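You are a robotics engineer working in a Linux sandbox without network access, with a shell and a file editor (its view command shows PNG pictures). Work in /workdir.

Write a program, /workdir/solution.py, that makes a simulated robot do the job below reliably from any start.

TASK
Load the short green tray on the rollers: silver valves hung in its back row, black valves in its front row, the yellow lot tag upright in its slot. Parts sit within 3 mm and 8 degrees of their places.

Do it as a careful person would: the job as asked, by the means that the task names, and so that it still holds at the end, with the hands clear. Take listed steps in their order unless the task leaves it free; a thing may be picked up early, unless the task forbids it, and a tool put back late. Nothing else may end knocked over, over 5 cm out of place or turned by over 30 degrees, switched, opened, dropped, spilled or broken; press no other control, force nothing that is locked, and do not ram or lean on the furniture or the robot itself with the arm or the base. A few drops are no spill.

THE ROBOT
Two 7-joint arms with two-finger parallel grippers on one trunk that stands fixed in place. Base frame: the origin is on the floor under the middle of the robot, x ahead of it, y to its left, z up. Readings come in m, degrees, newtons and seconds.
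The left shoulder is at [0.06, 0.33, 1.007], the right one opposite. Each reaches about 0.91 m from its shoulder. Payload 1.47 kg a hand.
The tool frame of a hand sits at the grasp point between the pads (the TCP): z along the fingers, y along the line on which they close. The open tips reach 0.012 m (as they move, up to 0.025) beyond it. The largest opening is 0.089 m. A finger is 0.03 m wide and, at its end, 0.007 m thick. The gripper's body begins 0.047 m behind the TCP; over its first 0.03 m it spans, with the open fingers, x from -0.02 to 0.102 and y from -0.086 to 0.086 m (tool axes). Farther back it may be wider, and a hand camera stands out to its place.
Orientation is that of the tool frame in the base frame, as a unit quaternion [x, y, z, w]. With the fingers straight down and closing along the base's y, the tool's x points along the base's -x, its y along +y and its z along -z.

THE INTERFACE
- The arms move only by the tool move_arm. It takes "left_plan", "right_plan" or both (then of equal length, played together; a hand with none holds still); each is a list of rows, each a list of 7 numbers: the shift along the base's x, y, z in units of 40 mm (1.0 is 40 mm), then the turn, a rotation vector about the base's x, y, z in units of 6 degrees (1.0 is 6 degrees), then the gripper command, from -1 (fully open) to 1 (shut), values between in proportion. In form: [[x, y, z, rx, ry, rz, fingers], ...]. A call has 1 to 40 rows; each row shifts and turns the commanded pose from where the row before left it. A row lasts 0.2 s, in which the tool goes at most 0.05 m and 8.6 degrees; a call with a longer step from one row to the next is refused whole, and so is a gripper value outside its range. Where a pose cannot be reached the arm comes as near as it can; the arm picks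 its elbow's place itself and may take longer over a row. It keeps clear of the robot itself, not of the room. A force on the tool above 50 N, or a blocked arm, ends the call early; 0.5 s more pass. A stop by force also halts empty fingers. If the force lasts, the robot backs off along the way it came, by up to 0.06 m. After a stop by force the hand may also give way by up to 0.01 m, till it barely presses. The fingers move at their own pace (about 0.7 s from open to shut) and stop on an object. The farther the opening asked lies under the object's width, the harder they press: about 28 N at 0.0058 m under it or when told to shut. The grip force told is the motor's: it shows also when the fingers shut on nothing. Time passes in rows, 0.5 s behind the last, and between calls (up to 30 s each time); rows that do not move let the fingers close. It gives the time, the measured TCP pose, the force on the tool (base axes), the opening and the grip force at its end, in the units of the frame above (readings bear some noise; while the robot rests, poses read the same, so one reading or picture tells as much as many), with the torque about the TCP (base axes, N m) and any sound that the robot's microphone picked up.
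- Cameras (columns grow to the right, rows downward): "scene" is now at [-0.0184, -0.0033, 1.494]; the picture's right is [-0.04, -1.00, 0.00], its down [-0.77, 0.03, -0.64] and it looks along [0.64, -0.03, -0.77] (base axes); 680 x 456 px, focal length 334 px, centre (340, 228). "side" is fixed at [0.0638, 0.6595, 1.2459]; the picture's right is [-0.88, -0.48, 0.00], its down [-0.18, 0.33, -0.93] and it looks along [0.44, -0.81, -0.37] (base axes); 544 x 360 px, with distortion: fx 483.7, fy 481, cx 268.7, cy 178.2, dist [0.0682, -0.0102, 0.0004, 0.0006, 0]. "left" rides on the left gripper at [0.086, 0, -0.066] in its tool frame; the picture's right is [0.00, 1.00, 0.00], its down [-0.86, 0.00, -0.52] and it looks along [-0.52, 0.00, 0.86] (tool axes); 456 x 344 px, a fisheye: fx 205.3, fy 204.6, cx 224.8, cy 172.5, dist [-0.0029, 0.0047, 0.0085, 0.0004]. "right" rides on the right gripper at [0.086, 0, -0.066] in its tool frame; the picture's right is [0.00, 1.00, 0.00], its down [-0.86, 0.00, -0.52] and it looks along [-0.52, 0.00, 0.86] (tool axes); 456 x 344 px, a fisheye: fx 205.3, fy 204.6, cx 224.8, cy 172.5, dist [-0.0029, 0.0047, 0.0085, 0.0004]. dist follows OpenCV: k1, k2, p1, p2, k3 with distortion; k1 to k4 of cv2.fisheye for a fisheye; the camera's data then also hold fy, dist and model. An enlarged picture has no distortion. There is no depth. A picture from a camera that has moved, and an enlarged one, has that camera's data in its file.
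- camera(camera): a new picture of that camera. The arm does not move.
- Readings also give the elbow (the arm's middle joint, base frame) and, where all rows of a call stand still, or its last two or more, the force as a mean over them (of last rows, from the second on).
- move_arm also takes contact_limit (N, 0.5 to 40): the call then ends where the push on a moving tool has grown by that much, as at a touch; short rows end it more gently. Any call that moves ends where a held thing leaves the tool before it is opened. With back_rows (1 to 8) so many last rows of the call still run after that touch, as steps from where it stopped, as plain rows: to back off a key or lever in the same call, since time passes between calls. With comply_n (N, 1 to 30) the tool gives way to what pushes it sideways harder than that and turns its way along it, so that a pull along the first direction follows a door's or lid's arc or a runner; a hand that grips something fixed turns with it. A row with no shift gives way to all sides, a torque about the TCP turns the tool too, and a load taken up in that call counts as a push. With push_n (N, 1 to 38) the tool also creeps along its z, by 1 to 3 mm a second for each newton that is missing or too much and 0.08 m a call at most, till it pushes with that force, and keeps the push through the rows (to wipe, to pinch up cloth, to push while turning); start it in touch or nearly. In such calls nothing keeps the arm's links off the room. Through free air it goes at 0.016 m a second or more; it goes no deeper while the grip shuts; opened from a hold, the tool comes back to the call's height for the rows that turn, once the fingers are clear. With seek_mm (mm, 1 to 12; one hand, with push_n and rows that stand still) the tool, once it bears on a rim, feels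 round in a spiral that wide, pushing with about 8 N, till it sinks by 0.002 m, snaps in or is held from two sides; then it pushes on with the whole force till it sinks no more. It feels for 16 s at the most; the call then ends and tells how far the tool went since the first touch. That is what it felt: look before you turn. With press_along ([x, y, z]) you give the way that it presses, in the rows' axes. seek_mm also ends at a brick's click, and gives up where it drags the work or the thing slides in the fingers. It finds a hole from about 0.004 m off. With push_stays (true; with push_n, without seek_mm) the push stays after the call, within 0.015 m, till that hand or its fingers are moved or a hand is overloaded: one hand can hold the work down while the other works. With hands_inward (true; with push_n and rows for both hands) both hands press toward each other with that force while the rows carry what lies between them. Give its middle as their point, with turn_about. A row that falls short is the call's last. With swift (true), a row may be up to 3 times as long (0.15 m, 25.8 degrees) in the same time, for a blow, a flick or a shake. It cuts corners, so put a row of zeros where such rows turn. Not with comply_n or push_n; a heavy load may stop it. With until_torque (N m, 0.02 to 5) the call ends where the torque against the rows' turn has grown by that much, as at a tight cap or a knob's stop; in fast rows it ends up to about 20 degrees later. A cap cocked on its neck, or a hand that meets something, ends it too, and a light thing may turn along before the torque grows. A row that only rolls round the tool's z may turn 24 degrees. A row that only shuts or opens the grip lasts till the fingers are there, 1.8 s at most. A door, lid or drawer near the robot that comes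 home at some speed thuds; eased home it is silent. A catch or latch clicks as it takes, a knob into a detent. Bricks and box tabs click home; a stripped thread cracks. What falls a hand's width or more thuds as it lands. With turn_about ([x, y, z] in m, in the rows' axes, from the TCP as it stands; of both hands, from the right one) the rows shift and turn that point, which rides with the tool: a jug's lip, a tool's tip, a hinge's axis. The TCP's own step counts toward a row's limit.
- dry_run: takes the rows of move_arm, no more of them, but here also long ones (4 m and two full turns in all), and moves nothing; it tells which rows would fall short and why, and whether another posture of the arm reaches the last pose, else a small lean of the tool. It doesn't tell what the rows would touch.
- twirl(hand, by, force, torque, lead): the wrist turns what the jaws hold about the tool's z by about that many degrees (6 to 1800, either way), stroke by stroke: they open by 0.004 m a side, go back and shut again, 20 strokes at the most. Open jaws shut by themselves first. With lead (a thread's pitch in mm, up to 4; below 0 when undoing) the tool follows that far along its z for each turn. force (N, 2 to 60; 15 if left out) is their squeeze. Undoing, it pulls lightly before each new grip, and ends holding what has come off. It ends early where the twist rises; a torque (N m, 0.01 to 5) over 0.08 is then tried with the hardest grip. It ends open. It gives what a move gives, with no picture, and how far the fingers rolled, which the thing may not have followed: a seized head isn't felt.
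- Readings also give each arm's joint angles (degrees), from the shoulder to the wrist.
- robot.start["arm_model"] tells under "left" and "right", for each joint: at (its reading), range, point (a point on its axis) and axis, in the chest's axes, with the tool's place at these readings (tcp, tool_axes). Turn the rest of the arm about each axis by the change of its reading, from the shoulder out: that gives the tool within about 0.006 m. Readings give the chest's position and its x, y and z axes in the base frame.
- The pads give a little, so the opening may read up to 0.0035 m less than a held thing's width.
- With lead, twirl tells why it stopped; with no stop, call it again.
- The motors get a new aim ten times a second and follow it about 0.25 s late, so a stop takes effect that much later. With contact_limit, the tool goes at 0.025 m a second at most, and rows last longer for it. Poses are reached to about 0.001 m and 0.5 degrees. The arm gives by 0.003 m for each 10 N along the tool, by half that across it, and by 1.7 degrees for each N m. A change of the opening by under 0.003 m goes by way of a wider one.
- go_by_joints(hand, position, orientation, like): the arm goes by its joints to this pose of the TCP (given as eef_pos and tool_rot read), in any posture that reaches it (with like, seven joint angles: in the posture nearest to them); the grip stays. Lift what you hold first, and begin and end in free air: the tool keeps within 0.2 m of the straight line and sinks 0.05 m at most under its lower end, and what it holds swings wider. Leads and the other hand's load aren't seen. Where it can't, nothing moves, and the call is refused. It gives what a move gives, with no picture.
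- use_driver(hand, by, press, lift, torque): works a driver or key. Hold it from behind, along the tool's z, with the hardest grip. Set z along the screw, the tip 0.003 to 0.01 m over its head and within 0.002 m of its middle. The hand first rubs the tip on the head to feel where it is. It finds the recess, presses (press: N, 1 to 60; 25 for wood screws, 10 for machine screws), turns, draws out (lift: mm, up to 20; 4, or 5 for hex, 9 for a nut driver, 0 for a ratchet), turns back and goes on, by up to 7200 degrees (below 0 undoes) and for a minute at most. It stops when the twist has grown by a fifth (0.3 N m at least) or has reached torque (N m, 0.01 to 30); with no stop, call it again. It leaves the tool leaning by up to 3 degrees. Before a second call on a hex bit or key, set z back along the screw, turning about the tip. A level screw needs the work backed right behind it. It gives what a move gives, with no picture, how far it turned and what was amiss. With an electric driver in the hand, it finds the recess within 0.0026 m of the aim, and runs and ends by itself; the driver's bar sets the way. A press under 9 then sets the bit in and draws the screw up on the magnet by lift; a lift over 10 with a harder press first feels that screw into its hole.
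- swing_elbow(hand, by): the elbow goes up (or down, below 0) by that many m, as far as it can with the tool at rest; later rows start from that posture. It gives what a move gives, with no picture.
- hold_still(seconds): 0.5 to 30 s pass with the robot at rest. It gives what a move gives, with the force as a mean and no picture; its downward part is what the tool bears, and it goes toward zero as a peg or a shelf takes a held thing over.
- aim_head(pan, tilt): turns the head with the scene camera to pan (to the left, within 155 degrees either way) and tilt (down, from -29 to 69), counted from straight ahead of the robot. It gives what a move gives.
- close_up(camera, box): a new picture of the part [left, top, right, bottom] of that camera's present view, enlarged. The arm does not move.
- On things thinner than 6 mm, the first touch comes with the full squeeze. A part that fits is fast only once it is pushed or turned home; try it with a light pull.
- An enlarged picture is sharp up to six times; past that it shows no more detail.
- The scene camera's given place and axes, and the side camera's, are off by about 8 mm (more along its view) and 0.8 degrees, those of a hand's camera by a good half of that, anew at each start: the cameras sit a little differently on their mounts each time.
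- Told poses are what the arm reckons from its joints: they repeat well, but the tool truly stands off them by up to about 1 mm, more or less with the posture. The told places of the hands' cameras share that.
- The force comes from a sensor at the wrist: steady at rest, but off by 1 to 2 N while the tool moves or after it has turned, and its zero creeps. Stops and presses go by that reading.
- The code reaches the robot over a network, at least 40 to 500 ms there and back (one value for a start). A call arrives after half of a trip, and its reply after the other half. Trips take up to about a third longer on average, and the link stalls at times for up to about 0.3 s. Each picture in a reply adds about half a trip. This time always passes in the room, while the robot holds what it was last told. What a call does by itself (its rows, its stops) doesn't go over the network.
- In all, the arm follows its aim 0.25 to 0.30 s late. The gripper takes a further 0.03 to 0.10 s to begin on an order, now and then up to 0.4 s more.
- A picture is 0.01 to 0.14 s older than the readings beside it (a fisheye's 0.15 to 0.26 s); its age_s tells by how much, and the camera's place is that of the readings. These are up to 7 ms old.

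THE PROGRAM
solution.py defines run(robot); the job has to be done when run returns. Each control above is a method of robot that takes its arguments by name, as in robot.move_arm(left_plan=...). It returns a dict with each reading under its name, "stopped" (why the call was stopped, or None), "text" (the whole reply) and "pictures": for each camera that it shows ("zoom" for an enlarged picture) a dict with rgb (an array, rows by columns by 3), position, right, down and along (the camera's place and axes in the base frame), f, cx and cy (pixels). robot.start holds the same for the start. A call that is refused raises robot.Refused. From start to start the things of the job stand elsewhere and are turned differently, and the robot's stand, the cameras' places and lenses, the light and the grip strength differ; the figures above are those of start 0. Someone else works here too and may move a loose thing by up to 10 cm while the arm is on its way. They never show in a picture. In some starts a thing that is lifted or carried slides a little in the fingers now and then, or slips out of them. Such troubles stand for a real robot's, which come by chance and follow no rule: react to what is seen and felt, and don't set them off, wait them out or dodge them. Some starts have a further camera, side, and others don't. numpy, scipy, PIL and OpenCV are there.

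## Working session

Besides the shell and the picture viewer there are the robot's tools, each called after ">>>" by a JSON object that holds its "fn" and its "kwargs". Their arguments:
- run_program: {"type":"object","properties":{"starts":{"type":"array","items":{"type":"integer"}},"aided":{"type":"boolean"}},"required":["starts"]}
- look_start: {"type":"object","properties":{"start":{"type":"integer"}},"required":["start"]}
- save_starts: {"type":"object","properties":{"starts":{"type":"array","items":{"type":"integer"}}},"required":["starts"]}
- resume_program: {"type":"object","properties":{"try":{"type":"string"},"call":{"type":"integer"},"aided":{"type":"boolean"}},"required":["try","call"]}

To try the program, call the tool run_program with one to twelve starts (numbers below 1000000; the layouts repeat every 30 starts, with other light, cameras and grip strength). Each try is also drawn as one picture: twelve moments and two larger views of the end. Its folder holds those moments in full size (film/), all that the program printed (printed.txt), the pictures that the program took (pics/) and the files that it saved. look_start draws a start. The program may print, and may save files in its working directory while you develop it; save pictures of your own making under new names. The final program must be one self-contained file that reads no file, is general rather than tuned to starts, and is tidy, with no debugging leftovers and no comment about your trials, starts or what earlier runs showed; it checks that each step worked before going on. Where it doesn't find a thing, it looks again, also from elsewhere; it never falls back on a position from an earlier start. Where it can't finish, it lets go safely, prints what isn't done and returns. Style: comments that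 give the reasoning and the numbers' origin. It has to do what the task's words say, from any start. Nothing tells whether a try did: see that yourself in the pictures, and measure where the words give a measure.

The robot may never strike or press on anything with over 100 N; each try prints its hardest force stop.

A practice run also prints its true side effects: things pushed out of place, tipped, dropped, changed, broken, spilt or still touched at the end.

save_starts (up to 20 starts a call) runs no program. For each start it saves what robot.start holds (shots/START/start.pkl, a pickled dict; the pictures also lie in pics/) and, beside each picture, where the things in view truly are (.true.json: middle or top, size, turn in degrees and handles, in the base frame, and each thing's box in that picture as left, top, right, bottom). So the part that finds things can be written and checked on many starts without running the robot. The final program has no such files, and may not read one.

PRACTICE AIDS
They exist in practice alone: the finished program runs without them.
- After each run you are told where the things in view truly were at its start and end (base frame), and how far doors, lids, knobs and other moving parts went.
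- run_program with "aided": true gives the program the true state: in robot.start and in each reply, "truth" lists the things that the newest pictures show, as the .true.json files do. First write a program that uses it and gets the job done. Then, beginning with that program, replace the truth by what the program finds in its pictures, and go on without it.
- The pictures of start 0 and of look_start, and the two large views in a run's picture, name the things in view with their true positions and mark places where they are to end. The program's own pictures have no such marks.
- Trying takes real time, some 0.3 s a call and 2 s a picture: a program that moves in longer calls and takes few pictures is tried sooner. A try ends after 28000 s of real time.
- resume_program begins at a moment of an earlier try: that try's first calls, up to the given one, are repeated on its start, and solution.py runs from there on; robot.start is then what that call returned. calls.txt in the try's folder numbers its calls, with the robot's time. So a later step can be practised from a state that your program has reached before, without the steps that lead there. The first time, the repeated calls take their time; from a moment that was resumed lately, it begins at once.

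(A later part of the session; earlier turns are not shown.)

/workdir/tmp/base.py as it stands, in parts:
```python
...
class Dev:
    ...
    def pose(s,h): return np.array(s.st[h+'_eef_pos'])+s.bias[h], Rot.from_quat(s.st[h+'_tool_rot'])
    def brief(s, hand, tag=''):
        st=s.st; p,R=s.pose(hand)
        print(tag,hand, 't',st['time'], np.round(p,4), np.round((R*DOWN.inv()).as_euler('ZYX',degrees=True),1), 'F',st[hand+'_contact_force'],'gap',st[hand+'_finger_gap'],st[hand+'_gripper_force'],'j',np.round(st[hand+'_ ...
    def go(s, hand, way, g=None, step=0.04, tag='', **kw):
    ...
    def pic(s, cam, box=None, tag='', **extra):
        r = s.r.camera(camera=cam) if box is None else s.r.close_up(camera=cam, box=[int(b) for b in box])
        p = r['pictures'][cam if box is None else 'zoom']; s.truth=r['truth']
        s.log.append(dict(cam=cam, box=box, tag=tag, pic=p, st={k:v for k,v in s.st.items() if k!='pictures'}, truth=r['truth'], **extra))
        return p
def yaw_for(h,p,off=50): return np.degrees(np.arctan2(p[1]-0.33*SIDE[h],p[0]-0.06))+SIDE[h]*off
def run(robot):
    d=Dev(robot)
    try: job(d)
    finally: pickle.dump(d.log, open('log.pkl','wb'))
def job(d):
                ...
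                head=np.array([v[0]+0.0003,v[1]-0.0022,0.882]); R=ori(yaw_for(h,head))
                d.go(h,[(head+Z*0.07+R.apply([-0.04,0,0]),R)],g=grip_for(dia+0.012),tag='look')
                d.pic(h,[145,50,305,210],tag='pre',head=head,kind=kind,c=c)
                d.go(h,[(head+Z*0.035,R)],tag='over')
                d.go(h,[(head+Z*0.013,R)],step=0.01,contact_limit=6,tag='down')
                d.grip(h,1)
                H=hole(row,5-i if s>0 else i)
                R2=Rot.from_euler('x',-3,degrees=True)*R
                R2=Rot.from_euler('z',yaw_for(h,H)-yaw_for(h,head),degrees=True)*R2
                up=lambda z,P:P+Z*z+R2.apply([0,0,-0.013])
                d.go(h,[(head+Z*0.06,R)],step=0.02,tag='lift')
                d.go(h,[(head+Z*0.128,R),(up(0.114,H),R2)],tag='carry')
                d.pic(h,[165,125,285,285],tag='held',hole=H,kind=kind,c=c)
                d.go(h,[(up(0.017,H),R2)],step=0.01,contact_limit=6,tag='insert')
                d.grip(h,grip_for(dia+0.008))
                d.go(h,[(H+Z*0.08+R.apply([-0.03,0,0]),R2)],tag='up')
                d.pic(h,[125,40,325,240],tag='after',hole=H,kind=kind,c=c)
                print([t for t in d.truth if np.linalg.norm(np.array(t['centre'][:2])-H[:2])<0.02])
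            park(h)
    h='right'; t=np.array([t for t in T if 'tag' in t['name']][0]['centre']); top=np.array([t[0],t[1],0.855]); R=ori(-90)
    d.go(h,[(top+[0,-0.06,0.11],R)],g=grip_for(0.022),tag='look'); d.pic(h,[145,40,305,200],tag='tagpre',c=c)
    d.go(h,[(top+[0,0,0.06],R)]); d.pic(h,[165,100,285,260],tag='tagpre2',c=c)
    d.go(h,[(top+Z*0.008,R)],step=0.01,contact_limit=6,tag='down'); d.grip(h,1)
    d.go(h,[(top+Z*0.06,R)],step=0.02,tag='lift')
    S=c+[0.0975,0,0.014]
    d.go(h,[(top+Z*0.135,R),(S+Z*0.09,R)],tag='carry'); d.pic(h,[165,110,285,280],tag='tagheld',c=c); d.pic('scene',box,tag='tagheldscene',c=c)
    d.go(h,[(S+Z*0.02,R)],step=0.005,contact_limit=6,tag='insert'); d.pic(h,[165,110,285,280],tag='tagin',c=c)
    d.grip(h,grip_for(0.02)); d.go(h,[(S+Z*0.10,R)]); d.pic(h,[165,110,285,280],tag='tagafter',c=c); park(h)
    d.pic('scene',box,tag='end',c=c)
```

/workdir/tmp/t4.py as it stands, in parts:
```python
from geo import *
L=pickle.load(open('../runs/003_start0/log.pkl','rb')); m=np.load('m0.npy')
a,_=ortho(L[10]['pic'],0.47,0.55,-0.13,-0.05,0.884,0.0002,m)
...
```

```bash
cd /workdir; R=$(ls -d runs/* | tail -1); echo $R; grep -v -E "^(look|over|up|park|survey)" $R/printed.txt | cut -c1-190 | awk 'NR<30 || /insert|name/'
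```

```text
runs/004_start0
cal err 0.3 left t 9.5 [ 0.5828 -0.052   1.0152] [-17.   -0.1   0.2] F [0.1, 0.1, 0.1] gap 0.0888 0.1 j [  36   39    0   54    0   87 -161]  []
cal err 0.5 left t 12.5 [ 0.5746 -0.0333  0.9756] [28.7 24.8  0.1] F [-0.1, 0.0, 0.2] gap 0.0888 0.0 j [  26   52    2   39   19  103 -122]  []
cal err 0.5 left t 15.7 [0.5404 0.0484 0.9755] [83.4  0.1 -0.4] F [0.0, 0.1, -0.1] gap 0.0888 0.1 j [ 44  16 -15  95   5  69 -69]  []
cal err 0.2 left t 18.6 [ 0.5851 -0.0414  0.9915] [ 28.4 -10.1   0.3] F [0.1, 0.2, -0.2] gap 0.0888 0.0 j [  45   32   -9   71   -5   74 -113]  []
cal err 0.8 right t 30.2 [ 0.587  -0.1434  1.0158] [2.5 0.2 0. ] F [-0.1, 0.1, 0.1] gap 0.0888 0.0 j [  57   22  -47   88   17   78 -174]  []
cal err 1.0 right t 33.1 [ 0.5666 -0.1523  0.9754] [-42.9  24.8   0.1] F [0.0, -0.1, 0.3] gap 0.0888 0.0 j [  44   32  -47   82   39   96 -142]  []
cal err 0.8 right t 36.3 [ 0.519  -0.2235  0.9753] [-97.9  -0.   -0.3] F [0.2, 0.0, -0.1] gap 0.0888 0.1 j [ 85   1 -73 115   2  65 -70]  []
cal err 0.8 right t 39.5 [ 0.5715 -0.1522  0.9917] [-42.4 -10.   -0.1] F [0.3, -0.1, 0.0] gap 0.0888 0.0 j [  76   18  -60  102    7   64 -123]  []
down err 0.5 left t 54.0 [0.4825 0.1186 0.8946] [23.4 -0.2 -0. ] F [-0.3, 0.0, 0.1] gap 0.0416 0.1 j [  29    5   -2  123    0   52 -130]  []
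grip left t 55.3 [0.4825 0.1186 0.8949] [23.4 -0.2 -0. ] F [-0.2, 0.1, 0.2] gap 0.0297 27.5 j [  29    5   -2  123    0   52 -130]  []
lift err 0.5 left t 56.9 [0.4819 0.1189 0.9417] [23.4  0.2  0.2] F [0.0, 0.1, -0.5] gap 0.0297 27.9 j [  28    2   -2  119    0   59 -130]  []
carry err 0.9 left t 59.2 [0.5882 0.0423 1.0071] [21.6  1.3 -2.8] F [-0.2, 0.0, -0.5] gap 0.0297 28.4 j [  30   24   -4   78    4   76 -132]  []
insert err 5.0 left t 64.8 [0.5883 0.0412 0.9159] [21.2  1.2 -2.7] F [0.3, 0.4, 0.8] gap 0.0297 27.9 j [  30   27   -2   90    4   62 -133] stopped in row 11 (left hand): the force on the to
grip left t 66.1 [0.5882 0.0412 0.9157] [21.2  1.2 -2.7] F [0.2, 0.2, 0.2] gap 0.0383 0.1 j [  30   27   -2   90    4   62 -133]  []
[{'name': 'silver inlet valve', 'centre': [0.589, 0.042, 0.837], 'size': [0.03, 0.03, 0.096], 'yaw': 177.0, 'tilt': 1, 'foot_top_z': [0.788, 0.885]}]
down err 0.2 left t 74.1 [0.5472 0.1967 0.8951] [34.4  0.1 -0.1] F [0.2, 0.0, 0.2] gap 0.0422 0.1 j [  21   11   -6  116    2   53 -132]  []
grip left t 75.4 [0.5473 0.1967 0.8954] [34.4  0.1 -0.2] F [0.2, -0.3, 0.3] gap 0.029 28.0 j [  21   11   -6  116    2   53 -132]  []
lift err 0.6 left t 77.1 [0.5473 0.1967 0.9414] [34.9  0.1 -0.1] F [0.0, -0.2, -0.6] gap 0.029 28.0 j [  21    8   -6  112    1   60 -131]  []
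carry err 0.4 left t 79.8 [ 0.5883 -0.0047  1.0076] [17.3  1.8 -2.2] F [0.0, -0.4, -0.4] gap 0.029 27.7 j [  31   31    1   68    2   81 -132]  []
insert err 0.4 left t 85.3 [ 0.5882 -0.0051  0.9109] [17.4  1.3 -2.4] F [-0.2, 0.0, -0.6] gap 0.029 27.9 j [  30   32    2   82    2   65 -132]  []
grip left t 86.6 [ 0.5882 -0.005   0.9112] [17.5  1.5 -2.8] F [0.0, 0.1, 0.0] gap 0.038 0.0 j [  30   32    2   82    2   64 -132]  []
[{'name': 'silver inlet valve', 'centre': [0.589, -0.006, 0.837], 'size': [0.03, 0.03, 0.096], 'yaw': 164.0, 'tilt': 1, 'foot_top_z': [0.788, 0.885]}]
down err 0.4 left t 95.3 [0.482  0.2746 0.8952] [42.9  0.2 -0.2] F [-0.3, -0.1, 0.0] gap 0.0419 0.0 j [  17   -3   -9  133    0   50 -129]  []
grip left t 96.8 [0.4819 0.2745 0.8952] [42.9  0.2 -0.2] F [-0.2, 0.0, 0.3] gap 0.0297 27.7 j [  17   -3   -9  133    0   50 -129]  []
lift err 0.7 left t 98.5 [0.4827 0.2746 0.9426] [42.5 -0.2  0.2] F [-0.1, 0.2, -0.5] gap 0.0297 28.0 j [  17   -7   -9  129   -2   58 -129]  []
carry err 0.9 left t 101.8 [ 0.5877 -0.0515  1.0074] [13.9  2.  -2.4] F [-0.2, -0.1, -0.3] gap 0.0297 27.8 j [  33   39    2   55    2   85 -131]  []
insert err 1.0 left t 107.2 [ 0.5892 -0.0514  0.9113] [14.2  2.1 -2.3] F [-0.6, 0.2, -0.2] gap 0.0297 27.9 j [  33   39    3   71    1   70 -131]  []
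grip left t 108.5 [ 0.5893 -0.0517  0.9117] [14.2  2.1 -2.3] F [-0.1, 0.0, 0.1] gap 0.0383 0.1 j [  33   39    3   71    1   70 -131]  []
[{'name': 'silver inlet valve', 'centre': [0.59, -0.051, 0.837], 'size': [0.03, 0.03, 0.096], 'yaw': 152.0, 'tilt': 1, 'foot_top_z': [0.788, 0.885]}, {'name': 'eighth track roller', 'centre'
insert err 4.7 right t 130.4 [ 0.5878 -0.1926  0.9156] [-35.5  -2.6  -1.7] F [0.1, 0.2, 1.0] gap 0.029 27.8 j [  59   25  -50  104   18   61 -142] stopped in row 11 (right hand): the force o
[{'name': 'silver inlet valve', 'centre': [0.589, -0.193, 0.837], 'size': [0.03, 0.03, 0.096], 'yaw': -153.0, 'tilt': 1, 'foot_top_z': [0.788, 0.885]}]
insert err 4.8 right t 151.7 [ 0.5877 -0.1471  0.9154] [-30.7  -2.6  -1.4] F [0.2, -0.3, 0.5] gap 0.0297 27.7 j [  59   26  -45  100   17   61 -141] stopped in row 11 (right hand): the force
[{'name': 'silver inlet valve', 'centre': [0.589, -0.147, 0.837], 'size': [0.03, 0.03, 0.096], 'yaw': -158.0, 'tilt': 1, 'foot_top_z': [0.788, 0.885]}]
insert err 4.5 right t 173.6 [ 0.5879 -0.0988  0.9155] [-26.1  -2.7  -1.6] F [-0.1, -0.1, 0.2] gap 0.0297 27.8 j [  60   29  -43   95   18   63 -141] stopped in row 11 (right hand): the forc
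[{'name': 'silver inlet valve', 'centre': [0.588, -0.1, 0.837], 'size': [0.03, 0.03, 0.096], 'yaw': -151.0, 'tilt': 1, 'foot_top_z': [0.788, 0.885]}]
insert err 0.3 left t 196.8 [0.4723 0.0187 0.9107] [12.5  1.5 -2.5] F [-0.1, -0.3, -0.1] gap 0.0244 27.9 j [  27   11    9  113    1   55 -132]  []
[{'name': 'black exhaust valve', 'centre': [0.473, 0.018, 0.835], 'size': [0.025, 0.025, 0.096], 'yaw': 156.0, 'tilt': 1, 'foot_top_z': [0.787, 0.883]}]
insert err 0.9 left t 217.1 [ 0.4727 -0.0279  0.9117] [ 8.9  1.6 -2.6] F [0.1, 0.1, -0.1] gap 0.0244 28.0 j [  31   17   10  105    0   57 -131]  []
[{'name': 'black exhaust valve', 'centre': [0.473, -0.029, 0.835], 'size': [0.025, 0.025, 0.096], 'yaw': 150.0, 'tilt': 2, 'foot_top_z': [0.787, 0.883]}]
insert err 0.8 left t 238.6 [ 0.4729 -0.075   0.9104] [ 5.1  1.7 -2.6] F [0.0, -0.1, -0.1] gap 0.0244 28.1 j [  34   23   12   97   -2   60 -130]  []
[{'name': 'black exhaust valve', 'centre': [0.473, -0.075, 0.835], 'size': [0.025, 0.025, 0.096], 'yaw': 154.0, 'tilt': 1, 'foot_top_z': [0.787, 0.883]}]
insert err 4.1 right t 261.3 [ 0.4716 -0.216   0.915 ] [-34.4  -2.1  -2. ] F [0.2, 0.4, 0.7] gap 0.0248 28.3 j [  65   -6  -47  130   -9   54 -123] stopped in row 11 (right hand): the force 
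[{'name': 'black exhaust valve', 'centre': [0.472, -0.219, 0.835], 'size': [0.025, 0.025, 0.096], 'yaw': -168.0, 'tilt': 1, 'foot_top_z': [0.787, 0.883]}]
insert err 1.5 right t 281.6 [ 0.4722 -0.17    0.9111] [-28.7  -2.1  -1.6] F [0.0, 0.0, -0.3] gap 0.0248 28.1 j [  67   -2  -44  128   -5   53 -126]  []
[{'name': 'black exhaust valve', 'centre': [0.473, -0.172, 0.835], 'size': [0.025, 0.025, 0.096], 'yaw': -155.0, 'tilt': 2, 'foot_top_z': [0.787, 0.884]}]
insert err 0.6 right t 303.2 [ 0.472  -0.1217  0.9114] [-23.6  -2.8  -2. ] F [0.0, 0.0, -0.3] gap 0.0244 28.1 j [  66    3  -38  124   -2   54 -127]  []
[{'name': 'black exhaust valve', 'centre': [0.473, -0.123, 0.835], 'size': [0.025, 0.025, 0.096], 'yaw': -147.0, 'tilt': 1, 'foot_top_z': [0.787, 0.883]}]
insert err 28.8 right t 327.6 [ 0.6275 -0.0863  0.9438] [-90.   -0.2   0. ] F [0.0, -0.1, 0.8] gap 0.004 26.2 j [ 54  38 -44  78  26  74 -81] stopped in row 11 (right hand): the force on the
```

```bash
cd /workdir; cat > tmp/lg.py <<'EOF'
import sys, pickle, cv2, numpy as np
# usage: lg.py out cols scale gamma run:tag[:slice] ...
out, cols, sc, gam = sys.argv[1], int(sys.argv[2]), float(sys.argv[3]), float(sys.argv[4])
import glob
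ims=[]
for a in sys.argv[5:]:
    q=a.split(':'); 
    for d in sorted(glob.glob(f'/workdir/runs/{q[0]}*')):
        L=pickle.load(open(d+'/log.pkl','rb'))
        S=[(k,l) for k,l in enumerate(L) if l['tag'] in q[1].split(',')]
        if len(q)>2: S=[S[int(i)] for i in q[2].split(',') if int(i)<len(S)]
        for k,l in S:
            im=(255*(l['pic']['rgb'][...,::-1]/255.)**gam).astype(np.uint8)
            im=cv2.resize(im,None,fx=sc,fy=sc,interpolation=cv2.INTER_AREA if sc<1 else cv2.INTER_CUBIC)
            cv2.putText(im,f"{d.split('/')[-1]} {k} {l['tag']}",(3,12),0,0.4,(0,255,255),1); ims.append(im)
H=max(i.shape[0] for i in ims); W=max(i.shape[1] for i in ims)
M=np.zeros(((len(ims)+cols-1)//cols*H,cols*W,3),np.uint8)
for k,i in enumerate(ims): M[k//cols*H:k//cols*H+i.shape[0],k%cols*W:k%cols*W+i.shape[1]]=i
cv2.imwrite(out,M)
EOF
python3 tmp/lg.py tmp/a.png 4 0.75 0.8 004:held:0,1,3,6 004:pre:0,7 004:after:2,8 004:tagpre,tagheld,tagin,tagafter
```

```text
(no output)
```

View /workdir/tmp/a.png

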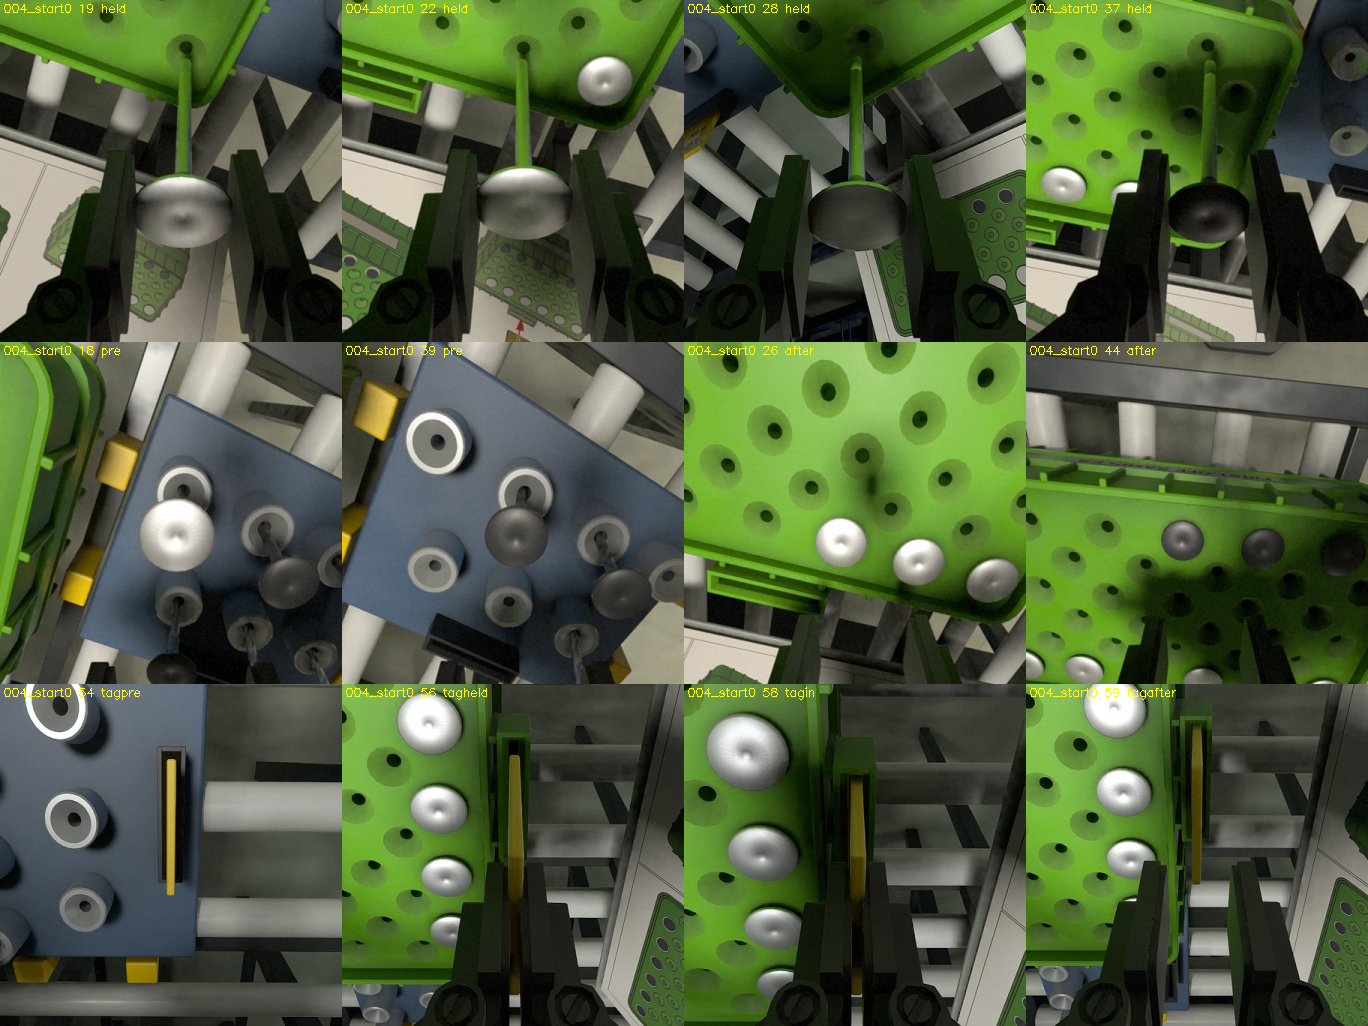

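```bash
cd /workdir; python3 - <<'EOF'
s=open('tmp/base.py').read()
s=s.replace("""                R2=Rot.from_euler('z',yaw_for(h,H)-yaw_for(h,head),degrees=True)*R2""","""                R2=Rot.from_euler('z',s*max(0,s*yaw_for(h,H,20))-yaw_for(h,head),degrees=True)*R2""")
s=s.replace("""                d.go(h,[(head+Z*0.128,R),(up(0.114,H),R2)],tag='carry')
                d.pic(h,[165,125,285,285],tag='held',hole=H,kind=kind,c=c)""","""                d.go(h,[(head+Z*0.135,R)],tag='lift2')
                d.pic(h,[165,125,285,285],tag='lifted',hole=H,kind=kind,c=c); d.held(h)
                d.go(h,[(up(0.118,H),R2)],tag='carry')
                d.pic(h,[165,125,285,285],tag='held',hole=H,kind=kind,c=c); d.held(h)
                if i==1: d.pic('scene',box,tag='heldscene',hole=H,kind=kind,c=c)""")
s=s.replace("d.go(h,[(up(0.017,H),R2)]","d.go(h,[(up(0.014,H),R2)]")
s=s.replace("""def yaw_for""","""    def held(s,h):
        p,R=s.pose(h)
        for t in s.truth:
            if t['centre'][2]>0.9 and np.linalg.norm(t['centre']-p)<0.12: print('HELD',t['name'],np.round(1000*R.inv().apply(t['centre']-p),1),'tilt',t['tilt'],'gap',s.st[h+'_finger_gap']); return
        print('HELD nothing', s.st[h+'_finger_gap'])
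def yaw_for""")
s=s.replace("print([t for t in d.truth if np.linalg.norm(np.array(t['centre'][:2])-H[:2])<0.02])","print('IN',[(t['name'][:6],np.round(1000*(t['centre']-H)),t['tilt']) for t in d.truth if 'valve' in t['name'] and np.linalg.norm(np.array(t['centre'][:2])-H[:2])<0.02])")
s=s.replace("tag='tagheld',c=c);","tag='tagheld',c=c); d.held(h);")
s=s.replace("st['stopped'] or '', [l for","(st['stopped'] or '')[:90], [l[:120] for").replace("'chest','head')","'chest','head','stopped')")
s=s.replace("    finally: pickle.dump(d.log, open('log.pkl','wb'))","    finally: pickle.dump(d.log, open('log.pkl','wb')); print('\\n'*1600)")
open('tmp/base.py','w').write(s)
EOF
cp tmp/base.py solution.py
```

```text
(no output)
```

>>> {"fn": "run_program", "kwargs": {"starts": [1,2,3,7,9,11], "aided": true}}

```text
start 1: the program ran to its end; ended at 358 s after 227 calls; force stops 0; side effects: none; picture: runs/005_start1/film.png
truly, at the start (base frame, m): silver inlet valve middle [0.382, 0.227, 0.834], turned -180.0 degrees; black exhaust valve middle [0.382, 0.175, 0.834], turned -180.0 degrees; black exhaust valve middle [0.382, 0.123, 0.834], turned -180.0 degrees; silver inlet valve middle [0.382, 0.071, 0.834], turned -180.0 degrees; silver inlet valve middle [0.447, 0.149, 0.834], turned -180.0 degrees; black exhaust valve middle [0.447, 0.097, 0.834], turned -180.0 degrees; black exhaust valve middle [0.382, -0.349, 0.834], turned -180.0 degrees; silver inlet valve middle [0.382, -0.401, 0.834], turned -180.0 degrees; silver inlet valve middle [0.382, -0.453, 0.834], turned -180.0 degrees; black exhaust valve middle [0.447, -0.375, 0.834], turned -180.0 degrees; black exhaust valve middle [0.447, -0.427, 0.834], turned -180.0 degrees; silver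 inlet valve middle [0.447, -0.479, 0.834], turned -180.0 degrees; yellow lot tag middle [0.5, -0.425, 0.822], turned -90.0 degrees; short green tray middle [0.437, -0.137, 0.835], turned -90.0 degrees; red reject valve middle [0.447, 0.201, 0.834], turned -180.0 degrees; red reject valve middle [0.382, -0.505, 0.834], turned -180.0 degrees
truly, at the end (base frame, m): silver inlet valve middle [0.488, -0.102, 0.837], turned 146.0 degrees; black exhaust valve middle [0.372, -0.125, 0.835], turned 149.0 degrees; black exhaust valve middle [0.372, -0.078, 0.835], turned 169.0 degrees; silver inlet valve middle [0.488, -0.007, 0.837], turned 169.0 degrees; silver inlet valve middle [0.488, -0.054, 0.837], turned 146.0 degrees; black exhaust valve middle [0.372, -0.031, 0.835], turned 168.0 degrees; black exhaust valve middle [0.373, -0.266, 0.835], turned -135.0 degrees; silver inlet valve middle [0.488, -0.242, 0.837], turned -126.0 degrees; silver inlet valve middle [0.488, -0.195, 0.837], turned -108.0 degrees; black exhaust valve middle [0.372, -0.218, 0.835], turned -125.0 degrees; black exhaust valve middle [0.372, -0.171, 0.835], turned -124.0 degrees; silver inlet valve middle [0.488, -0.148, 0.837], turned -101.0 degrees; yellow lot tag middle [0.527, -0.136, 0.902], turned -90.0 degrees; red reject valve middle [0.382, -0.505, 0.834], turned -180.0 degrees; red reject valve middle [0.447, 0.201, 0.834], turned -180.0 degrees; valve carrier middle [0.43, -0.425, 0.798], turned -90.0 degrees
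truly, parts that move: twelfth track roller turns from 0 (shut) to 360 (open) degrees: -0 at the start, -0.2 to -0 on the way, -0.2 at the end; eighth track roller turns from 0 (shut) to 360 (open) degrees: -0 at the start, -6.6 to 2 on the way, 2 at the end; ninth track roller turns from 0 (shut) to 360 (open) degrees: -0 at the start, -7.8 to 1.9 on the way, 1.9 at the end; seventh track roller turns from 0 (shut) to 360 (open) degrees: -0 at the start, -11 to 1.3 on the way, -4.9 at the end; sixth track roller turns from 0 (shut) to 360 (open) degrees: -0 at the start, -10.8 to -0 on the way, -4.3 at the end; tenth track roller turns from 0 (shut) to 360 (open) degrees: -0 at the start, -0.2 to -0 on the way, -0.2 at the end; eleventh track roller turns from 0 (shut) to 360 (open) degrees: 0 at the start, -0.3 to 0 on the way, -0.3 at the end; fourth track roller turns from 0 (shut) to 360 (open) degrees: -0 at the start, -0.7 to 2.4 on the way, 2 at the end
25.6 j [  45   -1  -57  126   -1   54 -101]  []
carry err 1.1 right t 345.7 [ 0.5274 -0.1382  0.9856] [-89.8   0.1   0.1] F [0.1, -0.1, -0.3] gap 0.004 26.1 j [ 59   8 -38 107   5  67 -72]  []
HELD yellow lot tag [ 1.1 -0.5 40.6] tilt 0 gap 0.004
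insert err 27.3 right t 349.7 [ 0.5282 -0.1373  0.9423] [-89.8   0.1   0.2] F [0.3, 0.3, 0.5] gap 0.004 25.2 j [ 62  11 -42 111   8  61 -74] stopped in row 12 (right hand): the force on the tool changed by as much as was asked; the []
grip right t 352.3 [ 0.5268 -0.1367  0.9424] [-89.8   0.2   0.2] F [0.1, 0.0, 0.4] gap 0.02 0.1 j [ 62  10 -42 112   8  61 -74]  []
 err 0.3 right t 353.7 [ 0.5277 -0.1371  0.995 ] [-90.3  -0.1  -0.2] F [0.0, 0.0, -0.2] gap 0.02 0.1 j [ 62   8 -42 105   6  69 -71]  []
park err 0.7 right t 357.4 [ 0.3793 -0.4975  1.081 ] [-77.5   0.    0. ] F [-0.2, 0.0, 0.1] gap 0.02 0.0 j [  43  -42  -48  119  -30   92 -100]  []

start 2: the program ran to its end; ended at 288 s after 227 calls; force stops 0; side effects: none; picture: runs/005_start2/film.png
truly, at the start (base frame, m): silver inlet valve middle [0.282, 0.427, 0.834], turned -180.0 degrees; black exhaust valve middle [0.282, 0.375, 0.834], turned -180.0 degrees; black exhaust valve middle [0.282, 0.323, 0.834], turned -180.0 degrees; silver inlet valve middle [0.282, 0.271, 0.834], turned -180.0 degrees; silver inlet valve middle [0.347, 0.349, 0.834], turned -180.0 degrees; black exhaust valve middle [0.347, 0.297, 0.834], turned -180.0 degrees; black exhaust valve middle [0.282, -0.149, 0.834], turned -180.0 degrees; silver inlet valve middle [0.282, -0.201, 0.834], turned -180.0 degrees; silver inlet valve middle [0.282, -0.253, 0.834], turned -180.0 degrees; black exhaust valve middle [0.347, -0.175, 0.834], turned -180.0 degrees; black exhaust valve middle [0.347, -0.227, 0.834], turned -180.0 degrees; silver inlet valve middle [0.347, -0.279, 0.834], turned -180.0 degrees; yellow lot tag middle [0.4, -0.225, 0.822], turned -90.0 degrees; red reject valve middle [0.282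, -0.305, 0.834], turned -180.0 degrees; short green tray middle [0.338, 0.063, 0.835], turned -90.0 degrees; leaflet middle [0.598, 0.057, 0.989], turned -90.0 degrees
truly, at the end (base frame, m): silver inlet valve middle [0.389, 0.097, 0.837], turned 102.0 degrees; black exhaust valve middle [0.272, 0.073, 0.835], turned 121.0 degrees; black exhaust valve middle [0.272, 0.12, 0.835], turned 124.0 degrees; silver inlet valve middle [0.388, 0.191, 0.837], turned 146.0 degrees; silver inlet valve middle [0.388, 0.143, 0.837], turned 123.0 degrees; black exhaust valve middle [0.273, 0.168, 0.835], turned 138.0 degrees; black exhaust valve middle [0.272, -0.067, 0.835], turned -169.0 degrees; silver inlet valve middle [0.389, -0.045, 0.837], turned -162.0 degrees; silver inlet valve middle [0.389, 0.003, 0.837], turned -145.0 degrees; black exhaust valve middle [0.271, -0.02, 0.835], turned -157.0 degrees; black exhaust valve middle [0.273, 0.027, 0.835], turned -145.0 degrees; silver inlet valve middle [0.388, 0.05, 0.837], turned -144.0 degrees; yellow lot tag middle [0.427, 0.061, 0.902], turned -90.0 degrees; red reject valve middle [0.347, 0.401, 0.834], turned -180.0 degrees; red reject valve middle [0.282, -0.307, 0.834], turned -180.0 degrees; valve carrier middle [0.33, -0.227, 0.798], turned -90.0 degrees
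truly, parts that move: twelfth track roller turns from 0 (shut) to 360 (open) degrees: -0 at the start, -0 to 2.4 on the way, 2.1 at the end; eighth track roller turns from 0 (shut) to 360 (open) degrees: -0 at the start, -5.5 to 3.1 on the way, -5.5 at the end; ninth track roller turns from 0 (shut) to 360 (open) degrees: -0 at the start, -4.5 to 2.5 on the way, -0.1 at the end; seventh track roller turns from 0 (shut) to 360 (open) degrees: -0 at the start, -11.5 to 3.2 on the way, -4.6 at the end; sixth track roller turns from 0 (shut) to 360 (open) degrees: -0 at the start, -11.1 to -0 on the way, 0 at the end; tenth track roller turns from 0 (shut) to 360 (open) degrees: -0 at the start, -0 to 2.3 on the way, 2.1 at the end; eleventh track roller turns from 0 (shut) to 360 (open) degrees: 2.3 at the start, 2 to 2.4 on the way, 2 at the end; fourth track roller turns from 0 (shut) to 360 (open) degrees: -0 at the start, -5.8 to -0 on the way, -5.8 at the end
.0, 0.1, 0.2] gap 0.004 25.5 j [ 28 -18 -10 144  -4  54 -70]  []
carry err 1.2 right t 279.3 [0.4269 0.0637 0.9848] [-90.    0.2   0. ] F [0.1, -0.1, 0.1] gap 0.004 25.6 j [ 40  13   8  98  -2  69 -42]  []
HELD yellow lot tag [-1.8  0.1 40.8] tilt 0 gap 0.004
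insert err 28.1 right t 282.3 [0.4274 0.063  0.9431] [-90.    0.2   0. ] F [0.2, 0.1, 0.7] gap 0.004 26.1 j [ 40  14   8 103  -2  63 -42] stopped in row 11 (right hand): the force on the tool changed by as much as was asked; the []
grip right t 283.4 [0.4265 0.0618 0.9432] [-90.   0.   0.] F [0.2, 0.0, -0.2] gap 0.02 0.0 j [ 40  14   8 104  -2  63 -42]  []
 err 0.6 right t 284.6 [0.4279 0.0631 0.9948] [-90.    0.2   0. ] F [0.1, 0.2, 0.1] gap 0.02 0.0 j [ 40  12   8  97  -2  71 -42]  []
park err 0.7 right t 287.5 [ 0.3595 -0.297   1.0806] [-43.7  -0.    0.3] F [0.7, 0.5, 0.3] gap 0.02 0.1 j [  29  -36  -16  129   -9   86 -119]  []

start 3: the program crashed; ended at 272 s after 221 calls; force stops 0; side effects: none; picture: runs/005_start3/film.png
truly, at the start (base frame, m): silver inlet valve middle [0.332, 0.227, 0.834], turned -180.0 degrees; black exhaust valve middle [0.332, 0.175, 0.834], turned -180.0 degrees; black exhaust valve middle [0.332, 0.123, 0.834], turned -180.0 degrees; silver inlet valve middle [0.332, 0.071, 0.834], turned -180.0 degrees; silver inlet valve middle [0.397, 0.149, 0.834], turned -180.0 degrees; black exhaust valve middle [0.397, 0.097, 0.834], turned -180.0 degrees; black exhaust valve middle [0.332, -0.349, 0.834], turned -180.0 degrees; silver inlet valve middle [0.332, -0.401, 0.834], turned -180.0 degrees; silver inlet valve middle [0.332, -0.453, 0.834], turned -180.0 degrees; black exhaust valve middle [0.397, -0.375, 0.834], turned -180.0 degrees; black exhaust valve middle [0.397, -0.427, 0.834], turned -180.0 degrees; silver inlet valve middle [0.397, -0.479, 0.834], turned -180.0 degrees; yellow lot tag middle [0.45, -0.425, 0.822], turned -90.0 degrees; red reject valve middle [0.332, -0.505, 0.834], turned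 -180.0 degrees; short green tray middle [0.388, -0.137, 0.835], turned -90.0 degrees; red reject valve middle [0.397, 0.201, 0.834], turned -180.0 degrees
truly, at the end (base frame, m): silver inlet valve middle [0.431, -0.103, 0.837], turned 148.0 degrees; black exhaust valve middle [0.341, -0.039, 0.884], turned 126.0 degrees; black exhaust valve middle [0.36, -0.08, 0.883], turned -88.0 degrees; silver inlet valve middle [0.429, -0.009, 0.837], turned 170.0 degrees; silver inlet valve middle [0.43, -0.056, 0.837], turned 171.0 degrees; black exhaust valve middle [0.313, -0.035, 0.835], turned 171.0 degrees; black exhaust valve middle [0.319, -0.269, 0.835], turned -122.0 degrees; silver inlet valve middle [0.332, -0.401, 0.834], turned -180.0 degrees; silver inlet valve middle [0.434, -0.196, 0.837], turned -100.0 degrees; black exhaust valve middle [0.318, -0.223, 0.835], turned -122.0 degrees; black exhaust valve middle [0.317, -0.175, 0.835], turned -122.0 degrees; silver inlet valve middle [0.432, -0.149, 0.837], turned -100.0 degrees; yellow lot tag middle [0.45, -0.425, 0.822], turned -90.0 degrees; red reject valve middle [0.397, 0.2, 0.834], turned -180.0 degrees; red reject valve middle [0.332, -0.505, 0.834], turned -180.0 degrees; valve carrier middle [0.38, -0.425, 0.798], turned -90.0 degrees
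truly, parts that move: eighth track roller turns from 0 (shut) to 360 (open) degrees: -0 at the start, -1.5 to 20.5 on the way, 14.8 at the end; ninth track roller turns from 0 (shut) to 360 (open) degrees: -0 at the start, -7.3 to 9 on the way, 9 at the end; seventh track roller turns from 0 (shut) to 360 (open) degrees: -0 at the start, -1 to 22.8 on the way, 9.4 at the end; sixth track roller turns from 0 (shut) to 360 (open) degrees: -0 at the start, -0 to 13.6 on the way, 1 at the end; tenth track roller turns from 0 (shut) to 360 (open) degrees: -0 at the start, -4.6 to -0 on the way, -4.6 at the end; eleventh track roller turns from 0 (shut) to 360 (open) degrees: -2.3 at the start, -4.7 to -2.3 on the way, -4.6 at the end; twelfth track roller turns from 0 (shut) to 360 (open) degrees: -4.6 at the start, -4.6 to -4.5 on the way, -4.5 at the end; fourth track roller turns from 0 (shut) to 360 (open) degrees: -0 at the start, -0 to 1.4 on the way, 1.3 at the end








































































































































































































































































































































































































































































































































































































































































































































































































































































































































































































































































































































































































































































































































































































































































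



























































































































































Traceback (most recent call last):
  File "solution.py", line 44, in run
    try: job(d)
         ~~~^^^
  File "solution.py", line 95, in job
    d.go(h,[(S+Z*0.02,R)],step=0.005,contact_limit=6,tag='insert'); d.pic(h,[165,110,285,280],tag='tagin',c=c)
    ~~~~^^^^^^^^^^^^^^^^^^^^^^^^^^^^^^^^^^^^^^^^^^^^^^^^^^^^^^^^^^
  File "solution.py", line 26, in go
    s.st = s.r.move_arm(**{hand+'_plan': rows}, **kw)
           ~~~~~~~~~~~~^^^^^^^^^^^^^^^^^^^^^^^^^^^^^^
Refused: the rows must be a list of 1 to 40 entries

start 7: the program ran to its end; ended at 317 s after 227 calls; force stops 0; side effects: none; picture: runs/005_start7/film.png
truly, at the start (base frame, m): silver inlet valve middle [0.282, 0.327, 0.834], turned -180.0 degrees; black exhaust valve middle [0.282, 0.275, 0.834], turned -180.0 degrees; black exhaust valve middle [0.282, 0.223, 0.834], turned -180.0 degrees; silver inlet valve middle [0.282, 0.171, 0.834], turned -180.0 degrees; silver inlet valve middle [0.347, 0.249, 0.834], turned -180.0 degrees; black exhaust valve middle [0.347, 0.197, 0.834], turned -180.0 degrees; black exhaust valve middle [0.282, -0.249, 0.834], turned -180.0 degrees; silver inlet valve middle [0.282, -0.301, 0.834], turned -180.0 degrees; silver inlet valve middle [0.282, -0.353, 0.834], turned -180.0 degrees; black exhaust valve middle [0.347, -0.275, 0.834], turned -180.0 degrees; black exhaust valve middle [0.347, -0.327, 0.834], turned -180.0 degrees; silver inlet valve middle [0.347, -0.379, 0.834], turned -180.0 degrees; yellow lot tag middle [0.4, -0.325, 0.822], turned -90.0 degrees; leaflet middle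 [0.602, -0.037, 0.989], turned -90.0 degrees; short green tray middle [0.337, -0.037, 0.835], turned -90.0 degrees; red reject valve middle [0.282, -0.405, 0.834], turned -180.0 degrees
truly, at the end (base frame, m): silver inlet valve middle [0.389, -0.004, 0.837], turned 128.0 degrees; black exhaust valve middle [0.272, -0.028, 0.835], turned 146.0 degrees; black exhaust valve middle [0.273, 0.019, 0.835], turned 153.0 degrees; silver inlet valve middle [0.388, 0.09, 0.837], turned 169.0 degrees; silver inlet valve middle [0.389, 0.043, 0.837], turned 146.0 degrees; black exhaust valve middle [0.272, 0.066, 0.835], turned 152.0 degrees; black exhaust valve middle [0.272, -0.168, 0.835], turned -146.0 degrees; silver inlet valve middle [0.39, -0.145, 0.837], turned -136.0 degrees; silver inlet valve middle [0.389, -0.098, 0.837], turned -123.0 degrees; black exhaust valve middle [0.273, -0.121, 0.835], turned -142.0 degrees; black exhaust valve middle [0.273, -0.074, 0.835], turned -122.0 degrees; silver inlet valve middle [0.388, -0.051, 0.837], turned -123.0 degrees; yellow lot tag middle [0.428, -0.039, 0.902], turned -90.0 degrees; red reject valve middle [0.347, 0.301, 0.834], turned -180.0 degrees; red reject valve middle [0.282, -0.407, 0.834], turned -180.0 degrees; valve carrier middle [0.33, -0.327, 0.798], turned -90.0 degrees
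truly, parts that move: eighth track roller turns from 0 (shut) to 360 (open) degrees: -0 at the start, -8 to 0.6 on the way, -8 at the end; ninth track roller turns from 0 (shut) to 360 (open) degrees: -0 at the start, -5 to 7.7 on the way, -2 at the end; tenth track roller turns from 0 (shut) to 360 (open) degrees: -0 at the start, -0 to 1.9 on the way, 1.9 at the end; eleventh track roller turns from 0 (shut) to 360 (open) degrees: -0 at the start, -0 to 2 on the way, 1.9 at the end; seventh track roller turns from 0 (shut) to 360 (open) degrees: -0 at the start, -12.1 to 0.6 on the way, -4 at the end; sixth track roller turns from 0 (shut) to 360 (open) degrees: -0 at the start, -11.2 to 0.1 on the way, 0.1 at the end; twelfth track roller turns from 0 (shut) to 360 (open) degrees: 1.9 at the start, 1.9 to 1.9 on the way, 1.9 at the end; fourth track roller turns from 0 (shut) to 360 (open) degrees: -0 at the start, -5.8 to -0 on the way, -5.8 at the end
 j [ 31 -25 -28 147 -14  55 -78]  []
carry err 1.1 right t 307.4 [ 0.4271 -0.0364  0.9853] [-90.    0.2  -0.2] F [-0.1, -0.3, -0.1] gap 0.004 26.1 j [ 44   0  -6 114   0  66 -52]  []
HELD yellow lot tag [-2.7  0.  40.3] tilt 0 gap 0.004
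insert err 28.2 right t 310.8 [ 0.4278 -0.0378  0.9432] [-90.    0.2  -0.2] F [-0.3, 0.1, 0.6] gap 0.004 26.2 j [ 44   2  -6 119   0  59 -52] stopped in row 11 (right hand): the force on the tool changed by as much as was asked; the []
grip right t 312.1 [ 0.4278 -0.0378  0.9431] [-90.    0.1  -0.2] F [0.0, -0.1, 0.0] gap 0.0201 0.1 j [ 44   2  -6 119   0  59 -52]  []
 err 0.4 right t 313.4 [ 0.4276 -0.0377  0.9948] [-90.    0.    0.2] F [-0.4, 0.0, 0.0] gap 0.0201 0.1 j [ 44  -1  -5 113   0  67 -51]  []
park err 1.2 right t 316.6 [ 0.3589 -0.3976  1.0806] [-62.5   0.4   0. ] F [-0.2, -0.1, -0.2] gap 0.0201 0.0 j [  31  -40  -30  128  -18   89 -109]  []

start 9: the program ran to its end; ended at 363 s after 227 calls; force stops 0; side effects: none; picture: runs/005_start9/film.png
truly, at the start (base frame, m): silver inlet valve middle [0.332, 0.427, 0.834], turned -180.0 degrees; black exhaust valve middle [0.332, 0.375, 0.834], turned -180.0 degrees; black exhaust valve middle [0.332, 0.323, 0.834], turned -180.0 degrees; silver inlet valve middle [0.332, 0.271, 0.834], turned -180.0 degrees; silver inlet valve middle [0.397, 0.349, 0.834], turned -180.0 degrees; black exhaust valve middle [0.397, 0.297, 0.834], turned -180.0 degrees; black exhaust valve middle [0.332, -0.149, 0.834], turned -180.0 degrees; silver inlet valve middle [0.332, -0.201, 0.834], turned -180.0 degrees; silver inlet valve middle [0.332, -0.253, 0.834], turned -180.0 degrees; black exhaust valve middle [0.397, -0.175, 0.834], turned -180.0 degrees; black exhaust valve middle [0.397, -0.227, 0.834], turned -180.0 degrees; silver inlet valve middle [0.397, -0.279, 0.834], turned -180.0 degrees; yellow lot tag middle [0.45, -0.225, 0.822], turned -90.0 degrees; red reject valve middle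 [0.332, -0.305, 0.834], turned -180.0 degrees; short green tray middle [0.388, 0.063, 0.835], turned -90.0 degrees; valve carrier middle [0.38, -0.225, 0.798], turned -90.0 degrees
truly, at the end (base frame, m): silver inlet valve middle [0.438, 0.096, 0.837], turned 108.0 degrees; black exhaust valve middle [0.322, 0.073, 0.835], turned 125.0 degrees; black exhaust valve middle [0.322, 0.12, 0.835], turned 123.0 degrees; silver inlet valve middle [0.438, 0.191, 0.837], turned 149.0 degrees; silver inlet valve middle [0.438, 0.144, 0.837], turned 122.0 degrees; black exhaust valve middle [0.322, 0.168, 0.835], turned 140.0 degrees; black exhaust valve middle [0.321, -0.067, 0.835], turned -174.0 degrees; silver inlet valve middle [0.439, -0.042, 0.837], turned -147.0 degrees; silver inlet valve middle [0.438, 0.004, 0.837], turned -146.0 degrees; black exhaust valve middle [0.322, -0.02, 0.835], turned -142.0 degrees; black exhaust valve middle [0.323, 0.027, 0.835], turned -147.0 degrees; silver inlet valve middle [0.438, 0.051, 0.837], turned -143.0 degrees; yellow lot tag middle [0.477, 0.062, 0.902], turned -90.0 degrees; red reject valve middle [0.332, -0.307, 0.834], turned -180.0 degrees; red reject valve middle [0.397, 0.401, 0.834], turned -180.0 degrees; valve carrier middle [0.38, -0.227, 0.798], turned -90.0 degrees
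truly, parts that move: eighth track roller turns from 0 (shut) to 360 (open) degrees: -0 at the start, -8.2 to 6.7 on the way, -5.8 at the end; ninth track roller turns from 0 (shut) to 360 (open) degrees: -0 at the start, -8.2 to 5.4 on the way, 5.4 at the end; seventh track roller turns from 0 (shut) to 360 (open) degrees: -0 at the start, -11.1 to 6.7 on the way, -2.3 at the end; sixth track roller turns from 0 (shut) to 360 (open) degrees: -0 at the start, -10.9 to -0 on the way, -7 at the end; tenth track roller turns from 0 (shut) to 360 (open) degrees: -0 at the start, -0.3 to 1.5 on the way, 1.5 at the end; eleventh track roller turns from 0 (shut) to 360 (open) degrees: -0.3 at the start, -0.3 to 1.5 on the way, 1.5 at the end; twelfth track roller turns from 0 (shut) to 360 (open) degrees: -0.3 at the start, -0.3 to 1.5 on the way, 1.5 at the end; fourth track roller turns from 0 (shut) to 360 (open) degrees: -0 at the start, -7.1 to -0 on the way, -7.1 at the end
] gap 0.004 25.7 j [ 28  -9 -13 136  -2  53 -74]  []
carry err 0.9 right t 351.3 [0.4768 0.0632 0.9847] [-90.3  -0.3   0. ] F [-0.1, -0.1, 0.1] gap 0.004 25.4 j [ 43  20   0  89   0  72 -46]  []
HELD yellow lot tag [-2.   0.2 43.7] tilt 0 gap 0.004
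insert err 30.9 right t 355.4 [0.477  0.0637 0.9459] [-90.3  -0.1   0.2] F [0.0, 0.2, 0.2] gap 0.004 26.2 j [ 43  21   0  94   0  66 -46] stopped in row 11 (right hand): the force on the tool changed by as much as was asked; the []
grip right t 357.2 [0.4771 0.0638 0.9458] [-90.3  -0.1   0.2] F [0.3, 0.1, 0.0] gap 0.0199 0.0 j [ 43  21   0  94   0  66 -46]  []
 err 1.1 right t 358.6 [0.4779 0.0619 0.9956] [-89.8  -0.2  -0.3] F [0.1, 0.2, -0.2] gap 0.0199 0.1 j [ 42  20   1  87   0  74 -47]  []
park err 1.2 right t 362.2 [ 0.3594 -0.2973  1.08  ] [-43.4   0.1  -0. ] F [0.1, -0.4, -0.5] gap 0.0199 0.0 j [  31  -36  -18  129  -10   87 -119]  []

start 11: the program crashed; ended at 245 s after 221 calls; force stops 0; side effects: first inlet on the floor; first tray is still touched; first exhaust is still touched; picture: runs/005_start11/film.png
truly, at the start (base frame, m): silver inlet valve middle [0.332, 0.227, 0.834], turned -180.0 degrees; black exhaust valve middle [0.332, 0.175, 0.834], turned -180.0 degrees; black exhaust valve middle [0.332, 0.123, 0.834], turned -180.0 degrees; silver inlet valve middle [0.332, 0.071, 0.834], turned -180.0 degrees; silver inlet valve middle [0.397, 0.149, 0.834], turned -180.0 degrees; black exhaust valve middle [0.397, 0.097, 0.834], turned -180.0 degrees; black exhaust valve middle [0.332, -0.349, 0.834], turned -180.0 degrees; silver inlet valve middle [0.332, -0.401, 0.834], turned -180.0 degrees; silver inlet valve middle [0.332, -0.453, 0.834], turned -180.0 degrees; black exhaust valve middle [0.397, -0.375, 0.834], turned -180.0 degrees; black exhaust valve middle [0.397, -0.427, 0.834], turned -180.0 degrees; silver inlet valve middle [0.397, -0.479, 0.834], turned -180.0 degrees; yellow lot tag middle [0.45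, -0.425, 0.822], turned -90.0 degrees; red reject valve middle [0.332, -0.505, 0.834], turned -180.0 degrees; short green tray middle [0.388, -0.137, 0.835], turned -90.0 degrees; leaflet middle [0.649, -0.151, 0.989], turned -90.0 degrees
truly, at the end (base frame, m): silver inlet valve middle [0.425, -0.104, 0.836], turned 146.0 degrees; black exhaust valve middle [0.335, -0.041, 0.889], turned 151.0 degrees; black exhaust valve middle [0.356, -0.064, 0.884], turned 74.0 degrees; silver inlet valve middle [0.426, -0.011, 0.837], turned 175.0 degrees; silver inlet valve middle [0.426, -0.058, 0.836], turned 147.0 degrees; black exhaust valve middle [0.31, -0.033, 0.835], turned -175.0 degrees; black exhaust valve middle [0.379, -0.253, 0.884], turned -86.0 degrees; silver inlet valve middle [0.332, -0.402, 0.834], turned -180.0 degrees; silver inlet valve middle [0.549, -0.543, 0.009], turned 81.0 degrees; black exhaust valve middle [0.364, -0.229, 0.886], turned 66.0 degrees; black exhaust valve middle [0.012, -0.081, 0.747], turned -110.0 degrees; silver inlet valve middle [0.38, -0.151, 0.884], turned -95.0 degrees; yellow lot tag middle [0.45, -0.426, 0.822], turned -90.0 degrees; red reject valve middle [0.332, -0.506, 0.834], turned -180.0 degrees; red reject valve middle [0.397, 0.202, 0.834], turned -180.0 degrees; valve carrier middle [0.38, -0.426, 0.798], turned -90.0 degrees
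truly, parts that move: eighth track roller turns from 0 (shut) to 360 (open) degrees: -0 at the start, -0 to 21.4 on the way, 21.4 at the end; ninth track roller turns from 0 (shut) to 360 (open) degrees: -0 at the start, -11.2 to 19.5 on the way, 19.5 at the end; seventh track roller turns from 0 (shut) to 360 (open) degrees: -0 at the start, -0 to 15.7 on the way, 15.7 at the end; sixth track roller turns from 0 (shut) to 360 (open) degrees: -0 at the start, -0 to 10.6 on the way, 10.5 at the end; tenth track roller turns from 0 (shut) to 360 (open) degrees: -0 at the start, -0.2 to 1.1 on the way, 1.1 at the end; eleventh track roller turns from 0 (shut) to 360 (open) degrees: -0.1 at the start, -0.2 to 4.2 on the way, 4.2 at the end; twelfth track roller turns from 0 (shut) to 360 (open) degrees: -0.2 at the start, -0.2 to -0.2 on the way, -0.2 at the end; fourth track roller turns from 0 (shut) to 360 (open) degrees: -0 at the start, -3.2 to -0 on the way, -3.2 at the end































































































































































































































































































































































































































































































































































































































































































































































































































































































































































































































































































































































































































































































































































































































































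




































































































































































Traceback (most recent call last):
  File "solution.py", line 44, in run
    try: job(d)
         ~~~^^^
  File "solution.py", line 95, in job
    d.go(h,[(S+Z*0.02,R)],step=0.005,contact_limit=6,tag='insert'); d.pic(h,[165,110,285,280],tag='tagin',c=c)
    ~~~~^^^^^^^^^^^^^^^^^^^^^^^^^^^^^^^^^^^^^^^^^^^^^^^^^^^^^^^^^^
  File "solution.py", line 26, in go
    s.st = s.r.move_arm(**{hand+'_plan': rows}, **kw)
           ~~~~~~~~~~~~^^^^^^^^^^^^^^^^^^^^^^^^^^^^^^
Refused: the rows must be a list of 1 to 40 entries
```

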